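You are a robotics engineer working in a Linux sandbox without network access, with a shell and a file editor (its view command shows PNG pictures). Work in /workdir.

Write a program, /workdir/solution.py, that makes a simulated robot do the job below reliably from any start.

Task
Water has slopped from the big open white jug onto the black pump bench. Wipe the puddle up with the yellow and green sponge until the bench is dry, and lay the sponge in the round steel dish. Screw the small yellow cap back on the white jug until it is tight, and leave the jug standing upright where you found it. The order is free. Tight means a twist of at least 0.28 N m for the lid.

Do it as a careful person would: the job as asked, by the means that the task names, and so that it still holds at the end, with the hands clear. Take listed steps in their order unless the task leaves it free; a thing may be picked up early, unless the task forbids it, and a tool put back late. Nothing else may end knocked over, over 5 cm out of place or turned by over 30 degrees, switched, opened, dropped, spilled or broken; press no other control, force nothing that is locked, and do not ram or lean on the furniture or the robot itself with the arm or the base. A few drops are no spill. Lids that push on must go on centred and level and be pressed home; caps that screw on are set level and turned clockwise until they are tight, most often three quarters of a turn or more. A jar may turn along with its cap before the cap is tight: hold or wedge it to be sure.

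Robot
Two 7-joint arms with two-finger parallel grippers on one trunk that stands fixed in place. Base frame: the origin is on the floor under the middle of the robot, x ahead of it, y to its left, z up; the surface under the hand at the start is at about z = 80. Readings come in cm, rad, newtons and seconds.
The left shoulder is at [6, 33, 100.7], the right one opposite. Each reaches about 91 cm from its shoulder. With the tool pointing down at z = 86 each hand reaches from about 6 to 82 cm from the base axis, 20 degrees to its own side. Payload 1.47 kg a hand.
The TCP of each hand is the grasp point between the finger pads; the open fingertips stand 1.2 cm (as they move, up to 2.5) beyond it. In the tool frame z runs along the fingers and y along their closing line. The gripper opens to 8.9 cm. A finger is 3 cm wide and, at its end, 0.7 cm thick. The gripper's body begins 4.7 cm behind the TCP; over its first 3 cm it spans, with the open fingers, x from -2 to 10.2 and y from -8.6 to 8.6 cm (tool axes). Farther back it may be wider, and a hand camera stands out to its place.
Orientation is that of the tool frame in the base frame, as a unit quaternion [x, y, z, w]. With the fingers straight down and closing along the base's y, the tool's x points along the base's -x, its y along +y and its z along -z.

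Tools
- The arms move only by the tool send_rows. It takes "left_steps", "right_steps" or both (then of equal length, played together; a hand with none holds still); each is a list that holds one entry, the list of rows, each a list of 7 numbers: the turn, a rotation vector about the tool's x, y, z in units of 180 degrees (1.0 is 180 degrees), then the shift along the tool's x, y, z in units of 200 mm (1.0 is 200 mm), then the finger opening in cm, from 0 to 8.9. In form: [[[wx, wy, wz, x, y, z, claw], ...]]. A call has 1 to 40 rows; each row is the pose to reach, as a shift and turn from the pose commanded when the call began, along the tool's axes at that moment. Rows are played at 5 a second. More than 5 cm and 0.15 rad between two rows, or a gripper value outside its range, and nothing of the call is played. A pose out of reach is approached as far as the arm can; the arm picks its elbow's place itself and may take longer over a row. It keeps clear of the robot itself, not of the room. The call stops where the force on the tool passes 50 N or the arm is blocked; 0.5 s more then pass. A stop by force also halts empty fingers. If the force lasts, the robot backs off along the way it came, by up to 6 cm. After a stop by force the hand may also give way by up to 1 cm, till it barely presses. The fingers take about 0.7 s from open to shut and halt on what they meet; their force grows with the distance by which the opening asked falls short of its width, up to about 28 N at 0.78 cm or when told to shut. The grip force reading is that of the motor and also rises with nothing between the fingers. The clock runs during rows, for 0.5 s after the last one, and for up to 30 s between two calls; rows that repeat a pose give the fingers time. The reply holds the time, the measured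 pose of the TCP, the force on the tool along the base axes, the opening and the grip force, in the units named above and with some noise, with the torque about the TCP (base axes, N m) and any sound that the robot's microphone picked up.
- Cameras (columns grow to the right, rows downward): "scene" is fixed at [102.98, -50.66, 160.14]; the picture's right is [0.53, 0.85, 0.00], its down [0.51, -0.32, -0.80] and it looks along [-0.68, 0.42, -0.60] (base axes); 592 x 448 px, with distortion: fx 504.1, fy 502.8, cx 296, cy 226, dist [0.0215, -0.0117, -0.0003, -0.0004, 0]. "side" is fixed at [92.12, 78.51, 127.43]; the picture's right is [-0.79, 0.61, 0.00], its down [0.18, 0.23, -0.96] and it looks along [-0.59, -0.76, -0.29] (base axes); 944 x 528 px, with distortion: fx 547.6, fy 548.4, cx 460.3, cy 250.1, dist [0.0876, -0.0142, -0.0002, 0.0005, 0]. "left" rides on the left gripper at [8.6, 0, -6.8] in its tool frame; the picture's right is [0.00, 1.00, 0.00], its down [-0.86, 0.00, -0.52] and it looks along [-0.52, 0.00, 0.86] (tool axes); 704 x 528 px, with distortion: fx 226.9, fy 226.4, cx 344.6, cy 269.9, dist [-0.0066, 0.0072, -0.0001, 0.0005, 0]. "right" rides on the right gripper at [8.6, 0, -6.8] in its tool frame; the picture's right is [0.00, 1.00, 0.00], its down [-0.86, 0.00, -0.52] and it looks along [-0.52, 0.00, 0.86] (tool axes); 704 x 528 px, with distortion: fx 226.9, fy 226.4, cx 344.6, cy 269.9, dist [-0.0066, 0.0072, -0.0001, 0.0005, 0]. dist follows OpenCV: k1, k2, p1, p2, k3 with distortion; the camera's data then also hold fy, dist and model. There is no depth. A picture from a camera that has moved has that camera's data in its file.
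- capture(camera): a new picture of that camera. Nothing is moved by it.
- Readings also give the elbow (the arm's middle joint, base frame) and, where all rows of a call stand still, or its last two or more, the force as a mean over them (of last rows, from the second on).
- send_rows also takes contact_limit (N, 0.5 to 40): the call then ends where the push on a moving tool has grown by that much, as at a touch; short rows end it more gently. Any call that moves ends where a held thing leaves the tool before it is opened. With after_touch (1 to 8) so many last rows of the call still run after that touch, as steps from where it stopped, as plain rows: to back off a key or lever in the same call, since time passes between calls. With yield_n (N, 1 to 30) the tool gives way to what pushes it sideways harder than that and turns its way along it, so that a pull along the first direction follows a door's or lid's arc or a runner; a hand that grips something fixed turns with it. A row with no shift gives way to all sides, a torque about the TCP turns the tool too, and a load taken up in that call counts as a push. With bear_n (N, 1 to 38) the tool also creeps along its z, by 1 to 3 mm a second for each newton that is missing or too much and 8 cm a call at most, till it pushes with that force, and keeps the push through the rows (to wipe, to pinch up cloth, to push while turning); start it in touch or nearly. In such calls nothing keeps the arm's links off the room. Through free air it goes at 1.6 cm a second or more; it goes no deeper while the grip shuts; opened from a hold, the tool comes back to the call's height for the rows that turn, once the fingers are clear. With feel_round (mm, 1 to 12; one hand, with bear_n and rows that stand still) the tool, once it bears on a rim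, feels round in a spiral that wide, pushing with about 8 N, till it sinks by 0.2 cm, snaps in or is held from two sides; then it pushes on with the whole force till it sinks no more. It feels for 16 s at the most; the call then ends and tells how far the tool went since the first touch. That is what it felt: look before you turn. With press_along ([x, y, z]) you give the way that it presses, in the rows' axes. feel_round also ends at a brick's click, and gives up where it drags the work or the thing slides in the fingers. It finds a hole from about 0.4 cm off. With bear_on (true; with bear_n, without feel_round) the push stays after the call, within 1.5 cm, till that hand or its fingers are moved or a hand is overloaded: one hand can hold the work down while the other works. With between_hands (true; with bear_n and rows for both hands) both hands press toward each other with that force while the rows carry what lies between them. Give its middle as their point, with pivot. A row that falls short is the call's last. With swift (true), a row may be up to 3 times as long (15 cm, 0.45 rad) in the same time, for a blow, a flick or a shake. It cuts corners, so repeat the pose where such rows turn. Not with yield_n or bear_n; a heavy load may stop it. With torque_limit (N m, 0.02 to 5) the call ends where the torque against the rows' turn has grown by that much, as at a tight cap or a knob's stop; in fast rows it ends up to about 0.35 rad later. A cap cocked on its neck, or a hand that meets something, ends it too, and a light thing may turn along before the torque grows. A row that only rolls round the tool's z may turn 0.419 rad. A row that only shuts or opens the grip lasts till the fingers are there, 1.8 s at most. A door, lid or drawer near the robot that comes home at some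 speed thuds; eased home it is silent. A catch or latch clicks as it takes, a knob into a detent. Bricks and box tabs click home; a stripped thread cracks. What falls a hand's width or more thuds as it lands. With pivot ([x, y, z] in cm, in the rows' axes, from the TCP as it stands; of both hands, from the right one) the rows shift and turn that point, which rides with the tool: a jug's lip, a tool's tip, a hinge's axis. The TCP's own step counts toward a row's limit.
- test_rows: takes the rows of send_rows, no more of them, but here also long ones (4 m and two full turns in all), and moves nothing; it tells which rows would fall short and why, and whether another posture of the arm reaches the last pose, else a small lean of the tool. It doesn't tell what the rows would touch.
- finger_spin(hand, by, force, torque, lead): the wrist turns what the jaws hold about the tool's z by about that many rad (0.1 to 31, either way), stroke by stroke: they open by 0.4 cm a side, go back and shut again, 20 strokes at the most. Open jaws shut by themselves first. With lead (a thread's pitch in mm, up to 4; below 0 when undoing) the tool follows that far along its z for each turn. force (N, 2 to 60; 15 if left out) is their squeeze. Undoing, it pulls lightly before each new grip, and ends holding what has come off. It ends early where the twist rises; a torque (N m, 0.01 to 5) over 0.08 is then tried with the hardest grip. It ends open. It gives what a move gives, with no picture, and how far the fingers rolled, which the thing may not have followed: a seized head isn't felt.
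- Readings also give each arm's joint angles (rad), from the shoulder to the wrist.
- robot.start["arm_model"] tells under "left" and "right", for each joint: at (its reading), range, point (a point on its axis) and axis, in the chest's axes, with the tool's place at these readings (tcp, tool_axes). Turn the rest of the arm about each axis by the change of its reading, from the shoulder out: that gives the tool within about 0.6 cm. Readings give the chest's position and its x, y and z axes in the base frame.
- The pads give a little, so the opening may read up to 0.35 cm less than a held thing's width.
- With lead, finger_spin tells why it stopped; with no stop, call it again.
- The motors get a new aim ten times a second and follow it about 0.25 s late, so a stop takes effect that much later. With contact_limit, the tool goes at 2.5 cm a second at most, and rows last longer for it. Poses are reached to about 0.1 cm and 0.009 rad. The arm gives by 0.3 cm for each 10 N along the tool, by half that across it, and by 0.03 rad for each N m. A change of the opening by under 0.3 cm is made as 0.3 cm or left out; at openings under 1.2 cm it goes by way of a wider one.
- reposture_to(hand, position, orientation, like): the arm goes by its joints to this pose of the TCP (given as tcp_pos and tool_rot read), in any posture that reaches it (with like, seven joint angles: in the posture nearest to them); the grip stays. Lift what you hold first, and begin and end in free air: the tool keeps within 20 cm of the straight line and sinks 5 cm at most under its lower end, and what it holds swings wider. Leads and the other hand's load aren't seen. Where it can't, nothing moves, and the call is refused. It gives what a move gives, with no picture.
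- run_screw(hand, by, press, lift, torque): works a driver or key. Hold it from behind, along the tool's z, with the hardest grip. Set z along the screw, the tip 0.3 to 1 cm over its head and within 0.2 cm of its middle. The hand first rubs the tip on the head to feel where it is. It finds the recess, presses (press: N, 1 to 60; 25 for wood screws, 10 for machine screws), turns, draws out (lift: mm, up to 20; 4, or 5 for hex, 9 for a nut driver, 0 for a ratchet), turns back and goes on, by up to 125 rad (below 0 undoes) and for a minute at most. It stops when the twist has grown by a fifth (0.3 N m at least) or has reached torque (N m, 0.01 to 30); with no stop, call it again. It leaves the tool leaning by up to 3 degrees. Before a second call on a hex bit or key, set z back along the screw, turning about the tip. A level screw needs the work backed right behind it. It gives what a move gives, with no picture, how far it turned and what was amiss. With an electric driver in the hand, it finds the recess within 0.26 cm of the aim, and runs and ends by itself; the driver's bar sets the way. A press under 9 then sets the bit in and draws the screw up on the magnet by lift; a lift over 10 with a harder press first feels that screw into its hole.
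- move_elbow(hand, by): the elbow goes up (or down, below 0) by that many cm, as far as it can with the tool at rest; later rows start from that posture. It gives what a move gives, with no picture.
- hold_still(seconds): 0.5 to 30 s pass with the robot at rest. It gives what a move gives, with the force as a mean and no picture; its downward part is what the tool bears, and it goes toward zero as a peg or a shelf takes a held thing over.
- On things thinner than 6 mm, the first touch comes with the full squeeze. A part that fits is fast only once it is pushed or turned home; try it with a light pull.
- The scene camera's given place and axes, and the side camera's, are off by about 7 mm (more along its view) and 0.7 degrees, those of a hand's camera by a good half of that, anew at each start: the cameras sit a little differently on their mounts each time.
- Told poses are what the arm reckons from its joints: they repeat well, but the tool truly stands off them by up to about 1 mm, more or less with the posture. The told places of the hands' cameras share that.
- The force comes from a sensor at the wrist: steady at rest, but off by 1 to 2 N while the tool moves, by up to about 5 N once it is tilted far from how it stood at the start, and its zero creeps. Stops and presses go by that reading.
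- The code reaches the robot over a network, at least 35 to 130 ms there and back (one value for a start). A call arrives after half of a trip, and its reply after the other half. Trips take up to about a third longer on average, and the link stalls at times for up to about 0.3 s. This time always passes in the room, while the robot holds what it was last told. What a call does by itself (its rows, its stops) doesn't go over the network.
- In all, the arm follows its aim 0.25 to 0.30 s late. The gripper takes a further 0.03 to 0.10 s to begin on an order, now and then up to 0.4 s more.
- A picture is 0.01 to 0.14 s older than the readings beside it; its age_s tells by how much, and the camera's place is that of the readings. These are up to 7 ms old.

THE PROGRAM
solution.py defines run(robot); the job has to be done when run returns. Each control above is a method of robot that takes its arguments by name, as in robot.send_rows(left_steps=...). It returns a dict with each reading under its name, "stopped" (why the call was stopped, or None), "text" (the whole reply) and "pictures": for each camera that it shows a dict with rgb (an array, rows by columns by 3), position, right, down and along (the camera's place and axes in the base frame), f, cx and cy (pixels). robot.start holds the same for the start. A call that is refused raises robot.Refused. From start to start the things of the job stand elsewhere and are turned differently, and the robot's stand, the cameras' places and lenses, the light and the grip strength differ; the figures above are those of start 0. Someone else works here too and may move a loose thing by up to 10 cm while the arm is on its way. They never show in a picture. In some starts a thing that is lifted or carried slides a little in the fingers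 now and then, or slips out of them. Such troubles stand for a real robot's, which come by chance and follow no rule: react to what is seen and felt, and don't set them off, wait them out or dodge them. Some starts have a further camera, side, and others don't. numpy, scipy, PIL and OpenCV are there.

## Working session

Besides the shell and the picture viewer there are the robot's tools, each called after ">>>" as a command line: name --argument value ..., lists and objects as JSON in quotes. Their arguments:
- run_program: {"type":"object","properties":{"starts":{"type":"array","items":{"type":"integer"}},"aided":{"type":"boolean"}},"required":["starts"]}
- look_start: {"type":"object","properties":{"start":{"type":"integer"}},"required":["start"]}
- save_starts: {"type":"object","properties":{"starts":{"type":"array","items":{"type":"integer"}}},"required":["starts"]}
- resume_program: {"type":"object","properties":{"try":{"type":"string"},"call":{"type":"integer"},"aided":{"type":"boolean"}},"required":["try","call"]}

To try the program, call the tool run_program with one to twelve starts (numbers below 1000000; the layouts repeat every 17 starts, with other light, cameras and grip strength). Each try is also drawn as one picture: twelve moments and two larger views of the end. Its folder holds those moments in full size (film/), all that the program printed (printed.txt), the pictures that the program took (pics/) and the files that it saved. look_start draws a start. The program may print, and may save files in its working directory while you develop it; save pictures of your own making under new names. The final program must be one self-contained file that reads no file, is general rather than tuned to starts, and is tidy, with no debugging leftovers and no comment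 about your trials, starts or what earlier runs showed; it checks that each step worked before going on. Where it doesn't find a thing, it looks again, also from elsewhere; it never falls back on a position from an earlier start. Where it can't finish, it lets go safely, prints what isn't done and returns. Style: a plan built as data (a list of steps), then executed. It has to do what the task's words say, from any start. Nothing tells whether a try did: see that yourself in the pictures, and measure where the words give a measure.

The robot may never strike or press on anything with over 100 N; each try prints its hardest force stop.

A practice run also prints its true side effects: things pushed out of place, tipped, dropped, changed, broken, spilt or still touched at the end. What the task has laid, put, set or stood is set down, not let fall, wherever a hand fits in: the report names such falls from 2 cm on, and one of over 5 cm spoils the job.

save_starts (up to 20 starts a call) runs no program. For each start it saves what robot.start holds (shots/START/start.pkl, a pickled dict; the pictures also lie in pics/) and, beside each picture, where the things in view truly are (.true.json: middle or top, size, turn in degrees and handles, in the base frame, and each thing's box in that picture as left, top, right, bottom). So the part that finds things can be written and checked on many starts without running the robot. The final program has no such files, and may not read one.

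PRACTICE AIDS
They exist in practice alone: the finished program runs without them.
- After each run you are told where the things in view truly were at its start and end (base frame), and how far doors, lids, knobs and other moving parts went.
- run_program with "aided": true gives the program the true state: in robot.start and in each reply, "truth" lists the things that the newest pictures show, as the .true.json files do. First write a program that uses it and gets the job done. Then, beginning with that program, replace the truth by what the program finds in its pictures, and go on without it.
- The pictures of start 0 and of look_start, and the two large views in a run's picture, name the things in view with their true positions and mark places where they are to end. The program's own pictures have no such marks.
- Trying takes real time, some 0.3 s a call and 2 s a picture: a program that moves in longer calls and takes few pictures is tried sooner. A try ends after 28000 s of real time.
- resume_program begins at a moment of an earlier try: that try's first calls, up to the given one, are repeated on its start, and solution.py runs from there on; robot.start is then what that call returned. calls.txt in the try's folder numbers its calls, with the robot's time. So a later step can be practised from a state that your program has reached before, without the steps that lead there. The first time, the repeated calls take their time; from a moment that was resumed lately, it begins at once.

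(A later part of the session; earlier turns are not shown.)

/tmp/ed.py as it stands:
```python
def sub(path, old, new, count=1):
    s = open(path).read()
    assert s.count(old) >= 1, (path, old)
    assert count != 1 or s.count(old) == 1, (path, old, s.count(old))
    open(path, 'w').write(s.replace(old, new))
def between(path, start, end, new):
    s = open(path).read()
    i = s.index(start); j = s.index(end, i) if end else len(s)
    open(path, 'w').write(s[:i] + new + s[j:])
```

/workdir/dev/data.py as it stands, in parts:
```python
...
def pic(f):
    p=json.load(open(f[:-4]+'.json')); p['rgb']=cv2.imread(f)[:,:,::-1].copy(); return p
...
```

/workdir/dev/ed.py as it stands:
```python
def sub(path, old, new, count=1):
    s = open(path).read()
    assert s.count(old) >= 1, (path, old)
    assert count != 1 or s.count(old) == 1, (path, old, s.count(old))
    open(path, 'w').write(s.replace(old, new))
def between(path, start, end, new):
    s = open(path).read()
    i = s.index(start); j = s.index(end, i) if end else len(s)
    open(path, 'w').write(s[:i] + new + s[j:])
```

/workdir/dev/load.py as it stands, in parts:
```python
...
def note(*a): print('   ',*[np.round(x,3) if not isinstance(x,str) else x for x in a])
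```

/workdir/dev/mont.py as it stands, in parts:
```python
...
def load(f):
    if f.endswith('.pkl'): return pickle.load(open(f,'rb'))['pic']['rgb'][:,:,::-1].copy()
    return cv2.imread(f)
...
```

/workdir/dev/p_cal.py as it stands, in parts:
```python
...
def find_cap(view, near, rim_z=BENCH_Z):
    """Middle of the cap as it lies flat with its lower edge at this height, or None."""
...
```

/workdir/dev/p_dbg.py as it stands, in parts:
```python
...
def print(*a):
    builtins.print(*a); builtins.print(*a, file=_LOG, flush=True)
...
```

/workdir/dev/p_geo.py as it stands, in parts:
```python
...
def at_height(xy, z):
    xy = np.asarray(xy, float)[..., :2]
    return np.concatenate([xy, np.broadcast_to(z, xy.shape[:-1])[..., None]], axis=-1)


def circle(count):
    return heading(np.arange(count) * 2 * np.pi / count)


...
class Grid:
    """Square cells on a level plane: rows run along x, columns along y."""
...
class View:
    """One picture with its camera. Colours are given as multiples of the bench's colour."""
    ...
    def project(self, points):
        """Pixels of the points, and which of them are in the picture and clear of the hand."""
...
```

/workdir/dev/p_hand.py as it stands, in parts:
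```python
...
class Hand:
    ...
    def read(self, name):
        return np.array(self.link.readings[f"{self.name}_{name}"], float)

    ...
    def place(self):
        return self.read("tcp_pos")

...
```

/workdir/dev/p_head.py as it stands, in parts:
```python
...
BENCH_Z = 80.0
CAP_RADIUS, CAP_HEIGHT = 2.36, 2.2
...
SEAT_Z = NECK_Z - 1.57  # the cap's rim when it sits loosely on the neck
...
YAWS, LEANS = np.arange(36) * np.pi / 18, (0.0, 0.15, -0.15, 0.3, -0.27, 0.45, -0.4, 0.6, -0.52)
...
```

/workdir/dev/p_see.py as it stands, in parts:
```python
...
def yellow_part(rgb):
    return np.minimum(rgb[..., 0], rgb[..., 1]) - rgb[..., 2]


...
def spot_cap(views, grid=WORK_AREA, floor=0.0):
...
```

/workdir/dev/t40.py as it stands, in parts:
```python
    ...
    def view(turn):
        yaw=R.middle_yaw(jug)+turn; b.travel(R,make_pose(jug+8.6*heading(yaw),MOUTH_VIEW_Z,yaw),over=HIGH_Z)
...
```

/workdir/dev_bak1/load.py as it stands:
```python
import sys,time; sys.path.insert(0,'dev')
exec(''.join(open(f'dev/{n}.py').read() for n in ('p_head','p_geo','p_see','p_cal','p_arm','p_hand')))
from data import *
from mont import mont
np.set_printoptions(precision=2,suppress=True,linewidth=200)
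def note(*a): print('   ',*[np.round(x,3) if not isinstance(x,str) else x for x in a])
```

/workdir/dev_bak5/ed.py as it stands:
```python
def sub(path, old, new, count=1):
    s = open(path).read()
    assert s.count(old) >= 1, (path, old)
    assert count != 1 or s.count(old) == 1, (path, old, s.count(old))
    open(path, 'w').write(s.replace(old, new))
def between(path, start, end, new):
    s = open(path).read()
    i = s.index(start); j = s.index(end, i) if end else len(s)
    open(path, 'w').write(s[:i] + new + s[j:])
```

View /tmp/a.png

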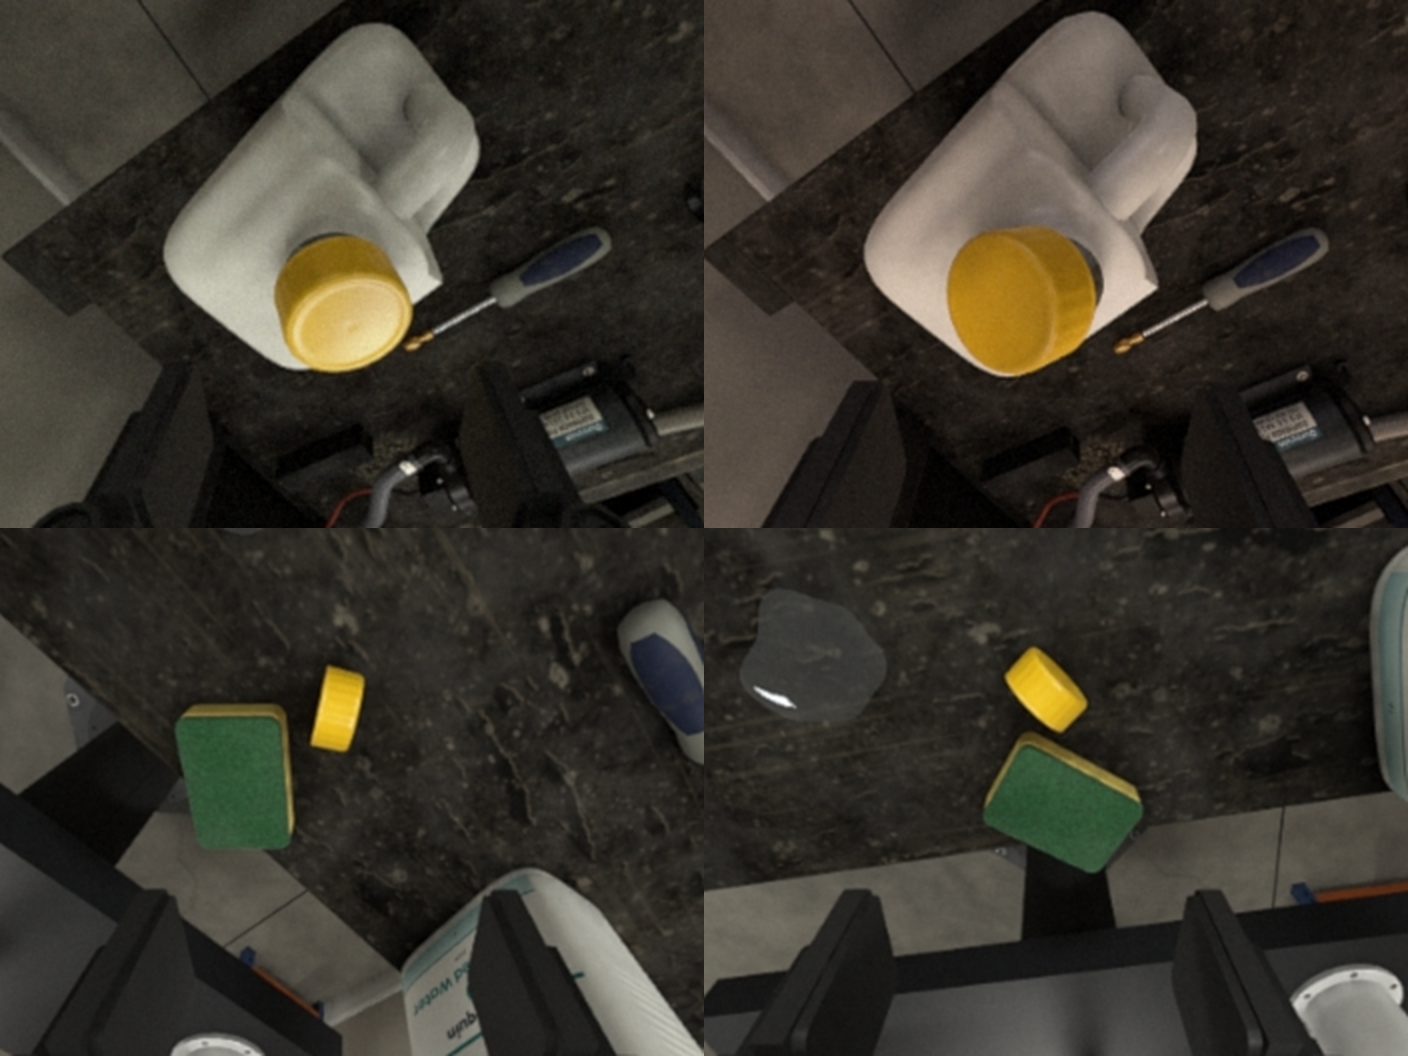

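```bash
cd /workdir && python - <<'E'
from PIL import Image
ims=[Image.open(p) for p in ["runs/029_start76/pics/033_scene.png","runs/029_start76/pics/000_side.png","runs/029_start76/pics/055_right.png","runs/029_start76/pics/031_right.png"]]
W=Image.new("RGB",(1650,1056))
for i,im in enumerate(ims):
    W.paste(im,((i%2)*704,(i//2)*528))
W.save("/tmp/a.png")
E
cat dev/load.py | head -40; cat dev/t41.py | head -40
```

```text
import sys,time; sys.path.insert(0,'dev')
exec(''.join(open(f'dev/{n}.py').read() for n in ('p_head','p_geo','p_arm','p_see','p_cal','p_hand','p_bench','p_cap','p_wipe','p_job')))
from data import *
from mont import mont
np.set_printoptions(precision=2,suppress=True,linewidth=200)
def note(*a): print('   ',*[np.round(x,3) if not isinstance(x,str) else x for x in a])
exec(open('dev/load.py').read())
import re,os
rec=[]
def note(*a): rec.append(a)
rows=[]
for run in sorted(glob.glob('runs/0[12]*_start*')):
    if not os.path.exists(run+'/log.txt'): continue
    for f in sorted(glob.glob(run+'/pics/*_right.png')):
        p=json.load(open(f[:-4]+'.json'))
        if abs(p['position'][2]-120.8)>0.5 or abs(p['along'][2]+0.856)>0.02: continue
        tf=f[:-4]+'.true.json'
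        rows.append((run,f,os.path.exists(tf)))
print(len(rows), sum(r[2] for r in rows), rows[:3])
```

View /tmp/a.png

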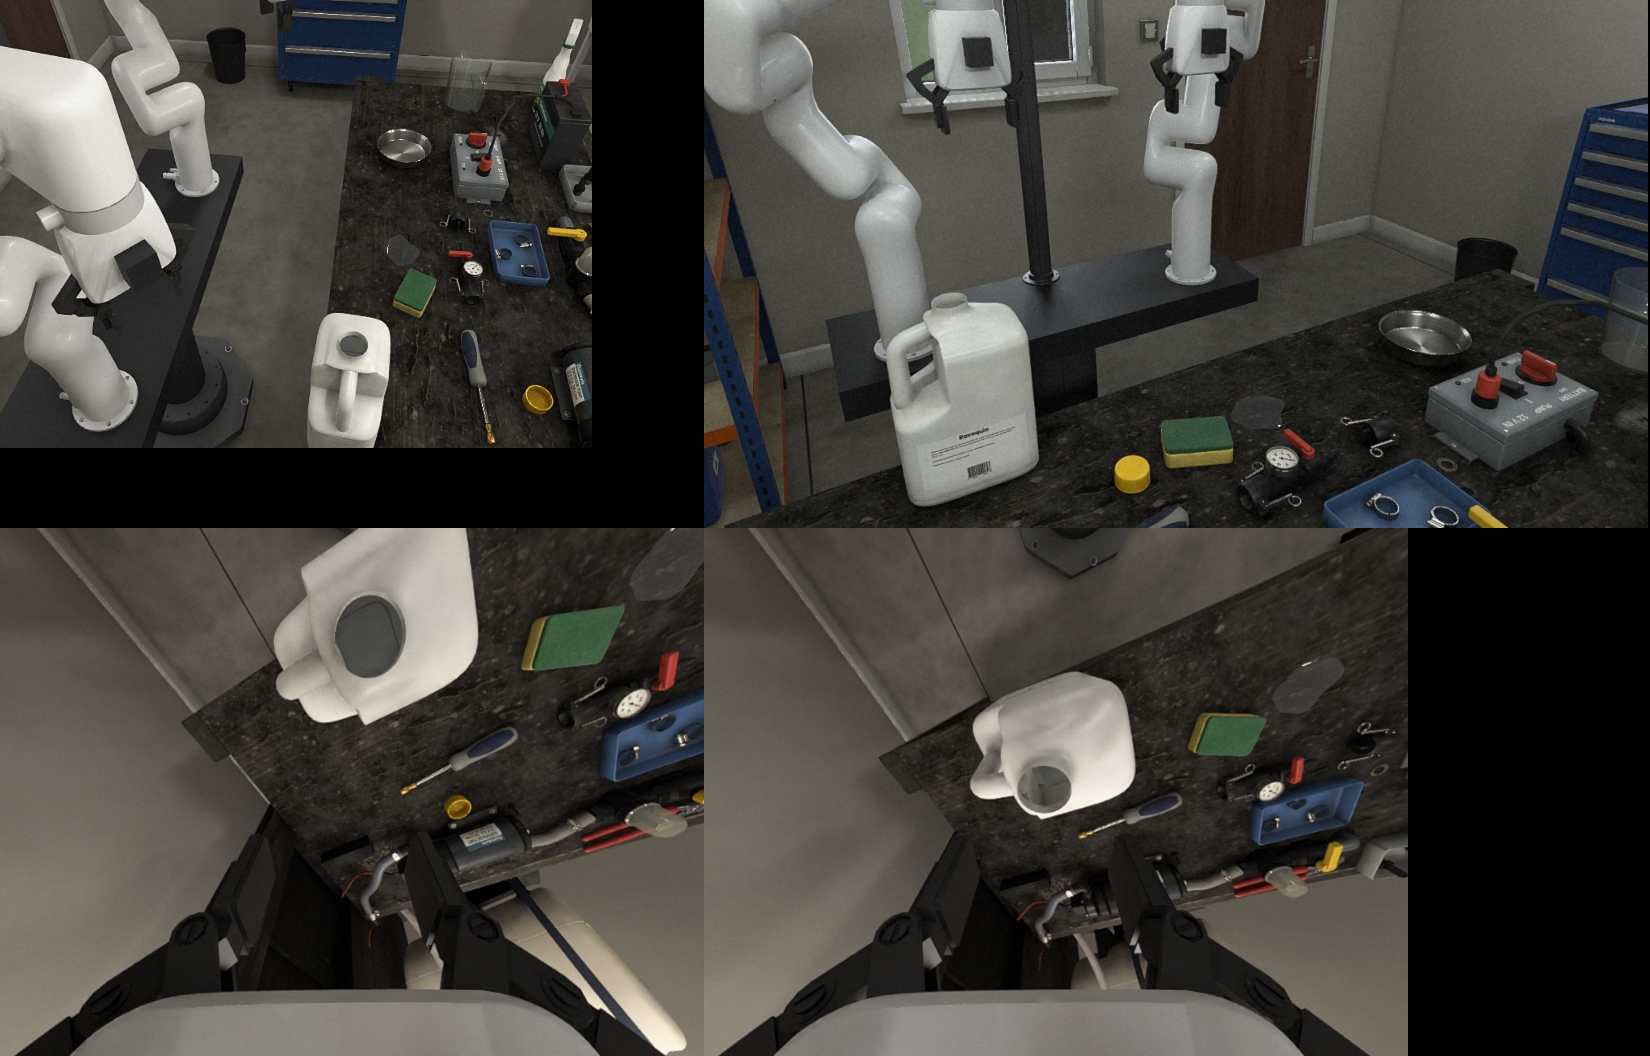

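```bash
cd /workdir && cat dev/data.py; grep -l "lid'.*, [1-9][0-9])" runs/0[12]*/log.txt | head -30; grep -h "pic right.*'lid', \[[^]]*10[67]\.[0-9]\], [-0-9.]*, [1-9][0-9]*)" runs/02*/log.txt | cut -c1-160 | head -40
```

```text
import json,pickle,glob,numpy as np,cv2
CAP={0:(47,-14),1:(57,-14),2:(52,-24),3:(62,-29),4:(62,-19),5:(52,-19),6:(47,-24),7:(57,-19),8:(67,-14),9:(57,-19),10:(52,-19),11:(52,-24),12:(52,-14),13:(52,-19),14:(57,-19),15:(52,-19),16:(52,-24)}
def start(s):
    d=pickle.load(open(f'shots/{s}/start.pkl','rb')); th={}
    for c in d['pictures']:
        for t in json.load(open(f'shots/{s}/pics/000_{c}.true.json'))['things']: th[t['name']]=t
    return d,th
def spyaw(t):
    c=np.array(t['corners'])[:,:2]; e=max([c[1]-c[0],c[2]-c[1]],key=np.linalg.norm); return np.arctan2(e[1],e[0])
def pic(f):
    p=json.load(open(f[:-4]+'.json')); p['rgb']=cv2.imread(f)[:,:,::-1].copy(); return p
def pics(run,cam):
    return [pic(f) for f in sorted(glob.glob(f'{run}/pics/*_{cam}.png'))]
runs/014_start4/log.txt
runs/017_start2/log.txt
runs/018_start11/log.txt
runs/023_start45/log.txt
runs/029_start101/log.txt
runs/029_start84/log.txt
runs/029_start86/log.txt
runs/029_start89/log.txt
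  [24] pic right [41.6, -38.82, 114.07] ('lid', [40.7, -39.4, 107.1], 101.0, 39)
  [36] pic right [41.16, -39.66, 114.01] ('water ', [41.5, -38.7, 93.4], 102.0, 0) ('lid', [40.8, -39.2, 107.2], 98.0, 34)
  [44] pic right [41.11, -39.7, 114.09] ('lid', [40.9, -39.1, 107.2], 96.0, 31)
  [52] pic right [41.21, -39.6, 114.11] ('lid', [41.0, -39.0, 107.2], 94.0, 26)
  [60] pic right [41.16, -39.67, 114.05] ('lid', [40.9, -39.0, 107.2], 94.0, 27)
  [22] pic right [41.73, -38.68, 114.03] ('lid', [41.9, -38.6, 107.2], 100.0, 17)
  [33] pic right [42.19, -38.85, 113.97] ('lid', [41.9, -38.6, 107.2], 101.0, 17)
  [68] pic right [42.15, -38.91, 114.1] ('lid', [41.9, -38.6, 107.2], 100.0, 17)
  [75] pic right [42.3, -38.83, 114.03] ('lid', [41.9, -38.6, 107.2], 101.0, 17)
  [24] pic right [51.82, -29.86, 114.13] ('lid', [52.0, -29.8, 107.3], 88.0, 17)
  [38] pic right [51.78, -29.87, 114.04] ('lid', [52.0, -29.8, 107.3], 87.0, 17)
  [45] pic right [51.73, -29.84, 114.04] ('lid', [51.9, -29.8, 107.3], 88.0, 16)
  [54] pic right [51.75, -29.9, 114.02] ('lid', [51.9, -29.9, 107.1], 87.0, 12)
```

```bash
cd /workdir && cat > /tmp/new_fit.py <<'E'
CAP_RIMS = np.concatenate([at_height(radius * circle(60), height) for radius, height in
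                           ((CAP_RADIUS, 0.0), (CAP_RADIUS, CAP_HEIGHT - 0.15), (CAP_RADIUS - 0.15, CAP_HEIGHT))])


def yellow_edge(view, middle, ways, along):
    """The pixels at which the yellow falls off most steeply on spokes from a pixel."""
    yellow = np.sqrt(np.maximum(yellow_part(view.rgb), 0) + 0.3)
    spokes = cv2.remap(yellow, (middle + along[:, None] * ways[:, None]).astype(np.float32), None, cv2.INTER_LINEAR)
    return middle + ways * along[ndimage.gaussian_filter1d(spokes, 4, order=1).argmin(axis=1), None]


def beyond_hull(pixels, outline):
    """How far each pixel lies outside the convex hull of the outline, below zero inside it."""
    normals = circle(180).T
    return (pixels @ normals - (outline @ normals).max(axis=0)).max(axis=1)


def find_tipped_cap(view, near, z, tilt):
    """For a cap with its middle at this height and about this tilt: that middle and the way it is tipped, or None."""
    rough = spot_cap([view], Grid(near, 16, 0.2), z - BENCH_Z - 0.6 * CAP_HEIGHT)
    if rough is None:
        return None
    size = view.matrix[0, 0] / np.linalg.norm(at_height(rough, z) - view.place)
    edge = yellow_edge(view, view.project(at_height(rough, z))[0], circle(72), np.arange(0.5 * size, 3.6 * size, 0.25))

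    def misfit(guess):
        rims = Rotation.from_euler("ZY", guess[2:]).apply(CAP_RIMS - [0, 0, CAP_HEIGHT / 2])
        return np.append(beyond_hull(edge, view.project(at_height(guess[:2], z) + rims)[0]) / size, guess[3] - tilt)

    fit = min((least_squares(misfit, [*rough, yaw, tilt], loss="soft_l1", f_scale=0.05) for yaw in YAWS[::6]),
              key=lambda fit: fit.cost)
    note("tipped", fit.x[:2], np.degrees(fit.x[2:]), np.median(np.abs(fit.fun)), np.percentile(np.abs(fit.fun), 80), fit.cost)
    return (fit.x[:2], fit.x[2]) if np.median(np.abs(fit.fun)) < 0.1 else None
E
cat > dev/t42.py <<'E'
exec(open('dev/load.py').read())
exec(open('/tmp/new_fit.py').read())
def V(f):
    p=json.load(open(f[:-4]+'.json')); p['rgb']=np.array(Image.open(f).convert('RGB')); return View(p,True)
from PIL import Image
for run,near,z,tilt,names in (('029_start84',(41.7,-38.7),107.2,0.45,['028','041']),('029_start101',(41.6,-38.8),107.2,0.45,['030','046','056','066','076']),('029_start86',(50,-4.8),82.36,np.pi/2,['043','061','076','090','102','115'])):
    for n in names:
        v=V(f'runs/{run}/pics/{n}_right.png'); t=time.time()
        print(run,n,v.place); r=find_tipped_cap(v,np.array(near),z,tilt); print(round(time.time()-t,2))
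E
python dev/t42.py
```

```text
029_start84 028 [ 34.4  -34.15 120.79]
    tipped [ 41.61 -38.63] [25.05 20.74] 0.056 0.102 0.128
0.13
029_start84 041 [ 34.86 -34.28 120.73]
    tipped [ 41.62 -38.67] [378.02  19.66] 0.05 0.119 0.143
0.11
029_start101 030 [ 34.18 -34.31 120.8 ]
    tipped [ 40.65 -39.48] [197.26  29.39] 0.084 0.123 0.207
0.15
029_start101 046 [ 33.92 -34.93 120.75]
    tipped [ 40.7  -39.25] [202.87  27.53] 0.111 0.136 0.281
0.1
029_start101 056 [ 33.8  -35.   120.82]
    tipped [ 40.76 -39.21] [209.5   26.11] 0.114 0.144 0.295
0.12
029_start101 066 [ 33.95 -34.92 120.86]
    tipped [ 40.9 -39.1] [212.42  23.52] 0.13 0.159 0.305
0.13
029_start101 076 [ 33.89 -34.95 120.79]
    tipped [ 40.88 -39.09] [205.78  23.42] 0.116 0.151 0.291
0.13
029_start86 043 [ 55.91   1.81 110.41]
    tipped [50.23 -4.34] [305.05  93.4 ] 0.026 0.083 0.078
0.1
029_start86 061 [ 57.71  -5.95 110.48]
    tipped [50.91 -4.58] [307.12  86.46] 0.031 0.1 0.101
0.1
029_start86 076 [ 51.83 -13.28 110.58]
    tipped [50.89 -5.38] [306.04  85.62] 0.034 0.1 0.105
0.1
029_start86 090 [ 41.95  -5.91 110.64]
    tipped [49.92 -5.61] [305.13  93.28] 0.025 0.089 0.089
0.08
029_start86 102 [ 43.85   0.73 110.47]
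    tipped [49.62 -5.07] [305.52  94.62] 0.033 0.104 0.109
0.09
029_start86 115 [ 52.23   3.77 110.57]
    tipped [50.05 -4.38] [304.42  94.32] 0.03 0.097 0.093
0.08
```

```bash
cd /workdir && python - <<'E'
import sys; sys.path.insert(0,'dev')
from ed import *
between('/tmp/new_fit.py','def find_tipped_cap',None,'''def find_tipped_cap(view, near, z, tilt):
    """For a cap with its middle at about this height and about this tilt: that middle and the way it is tipped, or None."""
    rough = spot_cap([view], Grid(near, 16, 0.2), z - BENCH_Z - 0.6 * CAP_HEIGHT)
    if rough is None:
        return None
    rough = at_height(rough, z)
    size = view.matrix[0, 0] / np.linalg.norm(rough - view.place)
    edge = yellow_edge(view, view.project(rough)[0], circle(72), np.arange(0.5 * size, 3.6 * size, 0.25))

    def misfit(guess):
        rims = guess[:3] + Rotation.from_euler("ZY", guess[3:]).apply(CAP_RIMS - [0, 0, CAP_HEIGHT / 2])
        return np.append(beyond_hull(edge, view.project(rims)[0]) / size, [WZ * (guess[2] - z), WT * (guess[4] - tilt)])

    fit = min((least_squares(misfit, [*rough, yaw, tilt], loss="soft_l1", f_scale=0.05) for yaw in YAWS[::6]),
              key=lambda fit: fit.cost)
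    return fit.x, np.median(np.abs(fit.fun)), fit.cost
WZ, WT = 0.2, 0.2
''')
E
cat > dev/t43.py <<'E'
exec(open('dev/load.py').read())
exec(open('/tmp/new_fit.py').read())
import re,os
from multiprocessing import Pool
rec=[]
def note(*a): rec.append(a)
def job(run):
    out=[]
    if not os.path.exists(run+'/log.txt'): return out
    log=open(run+'/log.txt').read()
    m=re.findall(r'mount right \[([^\]]*)\]',log)
    if not m: return out
    mount=np.array(m[0].split(),float)
    for f in sorted(glob.glob(run+'/pics/*_right.png')):
        p=json.load(open(f[:-4]+'.json'))
        if abs(p['position'][2]-120.8)>0.5 or abs(p['along'][2]+0.856)>0.02: continue
        v=View(pic(f),True,mount)
        a=np.array(p['along'][:2]); near=v.place[:2]+8.6*a/np.linalg.norm(a)
        rec.clear(); c=find_cap(v,near,SEAT_Z); r=rec[-1][2:] if rec else None
        t=find_tipped_cap(v,near,107.0,0.3)
        if t is None: continue
        out.append((f,r,t,near))
    return out
if __name__=='__main__':
    R=[x for o in Pool(8).map(job,sorted(glob.glob('runs/02[1-9]_start*'))) for x in o]
    pickle.dump(R,open('/tmp/R.pkl','wb'))
    R.sort(key=lambda x:-abs(x[2][0][4]))
    print(len(R))
    for f,r,t,near in R[:60]+R[60::12]:
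        print(f[5:],np.round(r,2),np.round(t[0][:2]-near,2),round(t[0][2],2),np.round(np.degrees(t[0][3:])),round(t[1],3),round(t[2],3))
E
nproc; time python dev/t43.py
```

```text
2
99
029_start101/pics/035_right.png [2.5  0.65] [-0.62  0.36] 107.07 [214.  37.] 0.01 0.023
029_start101/pics/046_right.png [2.53 0.67] [-0.61  0.59] 107.07 [212.  32.] 0.014 0.031
029_start101/pics/056_right.png [2.54 0.64] [-0.48  0.68] 107.1 [213.  30.] 0.02 0.028
029_start101/pics/030_right.png [2.49 0.72] [-1.13 -0.44] 107.02 [112.  27.] 0.023 0.035
029_start101/pics/033_right.png [2.49 0.67] [-1.14 -0.44] 107.02 [112.  27.] 0.022 0.039
029_start101/pics/076_right.png [2.54 0.64] [-0.46  0.71] 107.09 [214.  27.] 0.016 0.022
029_start101/pics/095_right.png [2.54 0.65] [-0.46  0.67] 107.09 [208.  26.] 0.017 0.022
029_start101/pics/066_right.png [2.54 0.67] [-0.48  0.71] 107.07 [212.  26.] 0.014 0.021
029_start101/pics/085_right.png [2.54 0.65] [-0.54  0.65] 107.08 [205.  25.] 0.014 0.022
029_start101/pics/104_right.png [2.54 0.64] [-0.54  0.67] 107.06 [204.  25.] 0.015 0.022
029_start89/pics/030_right.png [2.45 0.68] [-0.3   0.03] 107.34 [45. 14.] 0.01 0.076
029_start84/pics/085_right.png [2.54 0.74] [-0.23  0.09] 107.25 [56. 14.] 0.027 0.045
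029_start84/pics/050_right.png [2.54 0.76] [-0.29  0.02] 107.25 [61. 13.] 0.018 0.032
029_start89/pics/039_right.png [2.26 0.31] [-0.2   0.09] 107.36 [47. 13.] 0.013 0.018
029_start84/pics/028_right.png [2.52 0.78] [ 0.24 -0.12] 107.21 [54. 13.] 0.023 0.039
029_start84/pics/076_right.png [2.54 0.76] [-0.21  0.09] 107.24 [56. 13.] 0.021 0.038
029_start84/pics/059_right.png [2.54 0.71] [-0.3   0.07] 107.25 [54. 13.] 0.027 0.042
029_start89/pics/049_right.png [2.37 0.53] [-0.23  0.06] 107.33 [50. 13.] 0.013 0.015
029_start84/pics/030_right.png [2.52 0.74] [ 0.34 -0.07] 107.27 [51. 13.] 0.022 0.087
029_start84/pics/033_right.png [2.54 0.75] [-0.21 -0.01] 107.23 [53. 13.] 0.023 0.036
029_start84/pics/093_right.png [2.54 0.74] [-0.36  0.07] 107.2 [57. 13.] 0.029 0.047
023_start32/pics/065_right.png [2.38 0.88] [ 0.11 -0.12] 105.99 [305.  12.] 0.032 0.183
029_start84/pics/067_right.png [2.54 0.75] [-0.3   0.04] 107.2 [59. 12.] 0.024 0.042
029_start84/pics/041_right.png [2.54 0.75] [-0.22  0.06] 107.22 [52. 12.] 0.025 0.04
029_start89/pics/060_right.png [2.51 0.75] [-0.23 -0.01] 107.35 [52. 12.] 0.013 0.015
023_start32/pics/067_right.png [2.36 0.86] [ 0.13 -0.23] 105.97 [306.  12.] 0.029 0.176
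029_start89/pics/058_right.png [2.5  0.75] [-0.23  0.05] 107.35 [48. 12.] 0.015 0.017
029_start89/pics/072_right.png [2.53 0.86] [-0.85  0.1 ] 107.17 [38. 10.] 0.022 0.045
029_start89/pics/069_right.png [2.53 0.82] [-0.27 -0.02] 107.16 [59.  8.] 0.016 0.021
027_start62/pics/033_right.png [2.39 1.  ] [ 0.14 -0.14] 106.34 [332.   6.] 0.033 0.187
027_start70/pics/028_right.png [2.42 1.  ] [-0.31 -0.08] 106.52 [119.   4.] 0.017 0.045
026_start60/pics/057_right.png [2.4 1. ] [ 0.07 -0.26] 106.47 [127.   4.] 0.035 0.076
029_start89/pics/093_right.png [2.39 0.94] [-0.94  0.51] 106.38 [168.  -3.] 0.03 0.046
027_start62/pics/031_right.png [2.4 1. ] [ 0.06 -0.  ] 106.4 [148.  -3.] 0.034 0.188
026_start60/pics/055_right.png [2.39 1.  ] [ 0.14 -0.33] 106.41 [156.   3.] 0.039 0.072
023_start51/pics/069_right.png [2.41 0.96] [0.24 0.3 ] 106.42 [-7. -3.] 0.023 0.067
029_start91/pics/096_right.png [2.35 1.  ] [ 0.12 -0.14] 106.13 [178.   3.] 0.016 0.038
027_start65/pics/031_right.png [2.42 1.  ] [-0.38  0.2 ] 106.51 [115.   3.] 0.018 0.05
029_start81/pics/103_right.png [2.37 0.97] [ 0.23 -0.59] 106.29 [136.   3.] 0.034 0.055
023_start48/pics/056_right.png [2.4 1. ] [-0.25 -0.14] 106.48 [122.   3.] 0.026 0.08
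029_start81/pics/101_right.png [2.36 0.99] [ 0.16 -0.59] 106.26 [132.   3.] 0.028 0.052
023_start49/pics/054_right.png [2.38 1.  ] [-0.   -0.47] 106.33 [114.   3.] 0.026 0.034
023_start49/pics/052_right.png [2.38 1.  ] [-0.06 -0.41] 106.33 [116.   3.] 0.023 0.032
026_start61/pics/051_right.png [2.42 1.  ] [-0.09  0.49] 106.57 [117.   2.] 0.018 0.047
029_start98/pics/073_right.png [2.36 0.85] [0.09 0.14] 106.3 [128.   2.] 0.037 0.061
026_start45/pics/131_right.png [2.4 1. ] [0.17 0.15] 106.43 [50.  2.] 0.024 0.042
027_start68/pics/058_right.png [2.43 1.  ] [-0.08 -0.19] 106.48 [174.   2.] 0.026 0.071
023_start51/pics/067_right.png [2.4  0.99] [0.16 0.2 ] 106.41 [132.   2.] 0.027 0.06
029_start91/pics/094_right.png [2.35 1.  ] [ 0.25 -0.19] 106.1 [166.   2.] 0.021 0.041
027_start70/pics/031_right.png [2.42 1.  ] [-0.16 -0.07] 106.53 [112.   2.] 0.021 0.048
029_start88/pics/108_right.png [2.4 1. ] [-0.19 -0.15] 106.51 [297.   2.] 0.03 0.06
027_start64/pics/034_right.png [2.36 1.  ] [ 0.26 -0.24] 106.28 [175.   2.] 0.023 0.034
029_start88/pics/105_right.png [2.4 1. ] [-0.17 -0.25] 106.49 [303.   2.] 0.022 0.037
026_start48/pics/055_right.png [2.4 1. ] [-0.25 -0.02] 106.49 [295.  -2.] 0.022 0.064
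027_start68/pics/055_right.png [2.43 0.96] [-0.22 -0.24] 106.52 [165.   2.] 0.027 0.066
027_start64/pics/031_right.png [2.38 1.  ] [ 0.19 -0.36] 106.33 [116.   2.] 0.023 0.032
027_start73/pics/029_right.png [2.37 1.  ] [ 0.15 -0.41] 106.21 [114.   2.] 0.018 0.025
029_start98/pics/075_right.png [2.37 0.86] [0.09 0.14] 106.34 [134.   2.] 0.032 0.058
023_start47/pics/041_right.png [2.32 0.81] [0.37 0.19] 106.1 [118.   2.] 0.046 0.078
027_start66/pics/031_right.png [2.39 1.  ] [-0.26  0.25] 106.42 [117.   2.] 0.023 0.036
026_start58/pics/058_right.png [2.36 1.  ] [-0.73  0.32] 106.27 [120.   2.] 0.021 0.026
026_start59/pics/054_right.png [2.41 1.  ] [0.25 0.11] 106.51 [69. -1.] 0.017 0.031
026_start59/pics/056_right.png [2.41 1.  ] [0.04 0.03] 106.51 [195.   1.] 0.018 0.031
023_start46/pics/051_right.png [2.37 1.  ] [ 0.14 -0.08] 106.26 [182.   0.] 0.023 0.035
real	0m8.063s
user	0m15.272s
sys	0m0.382s
```

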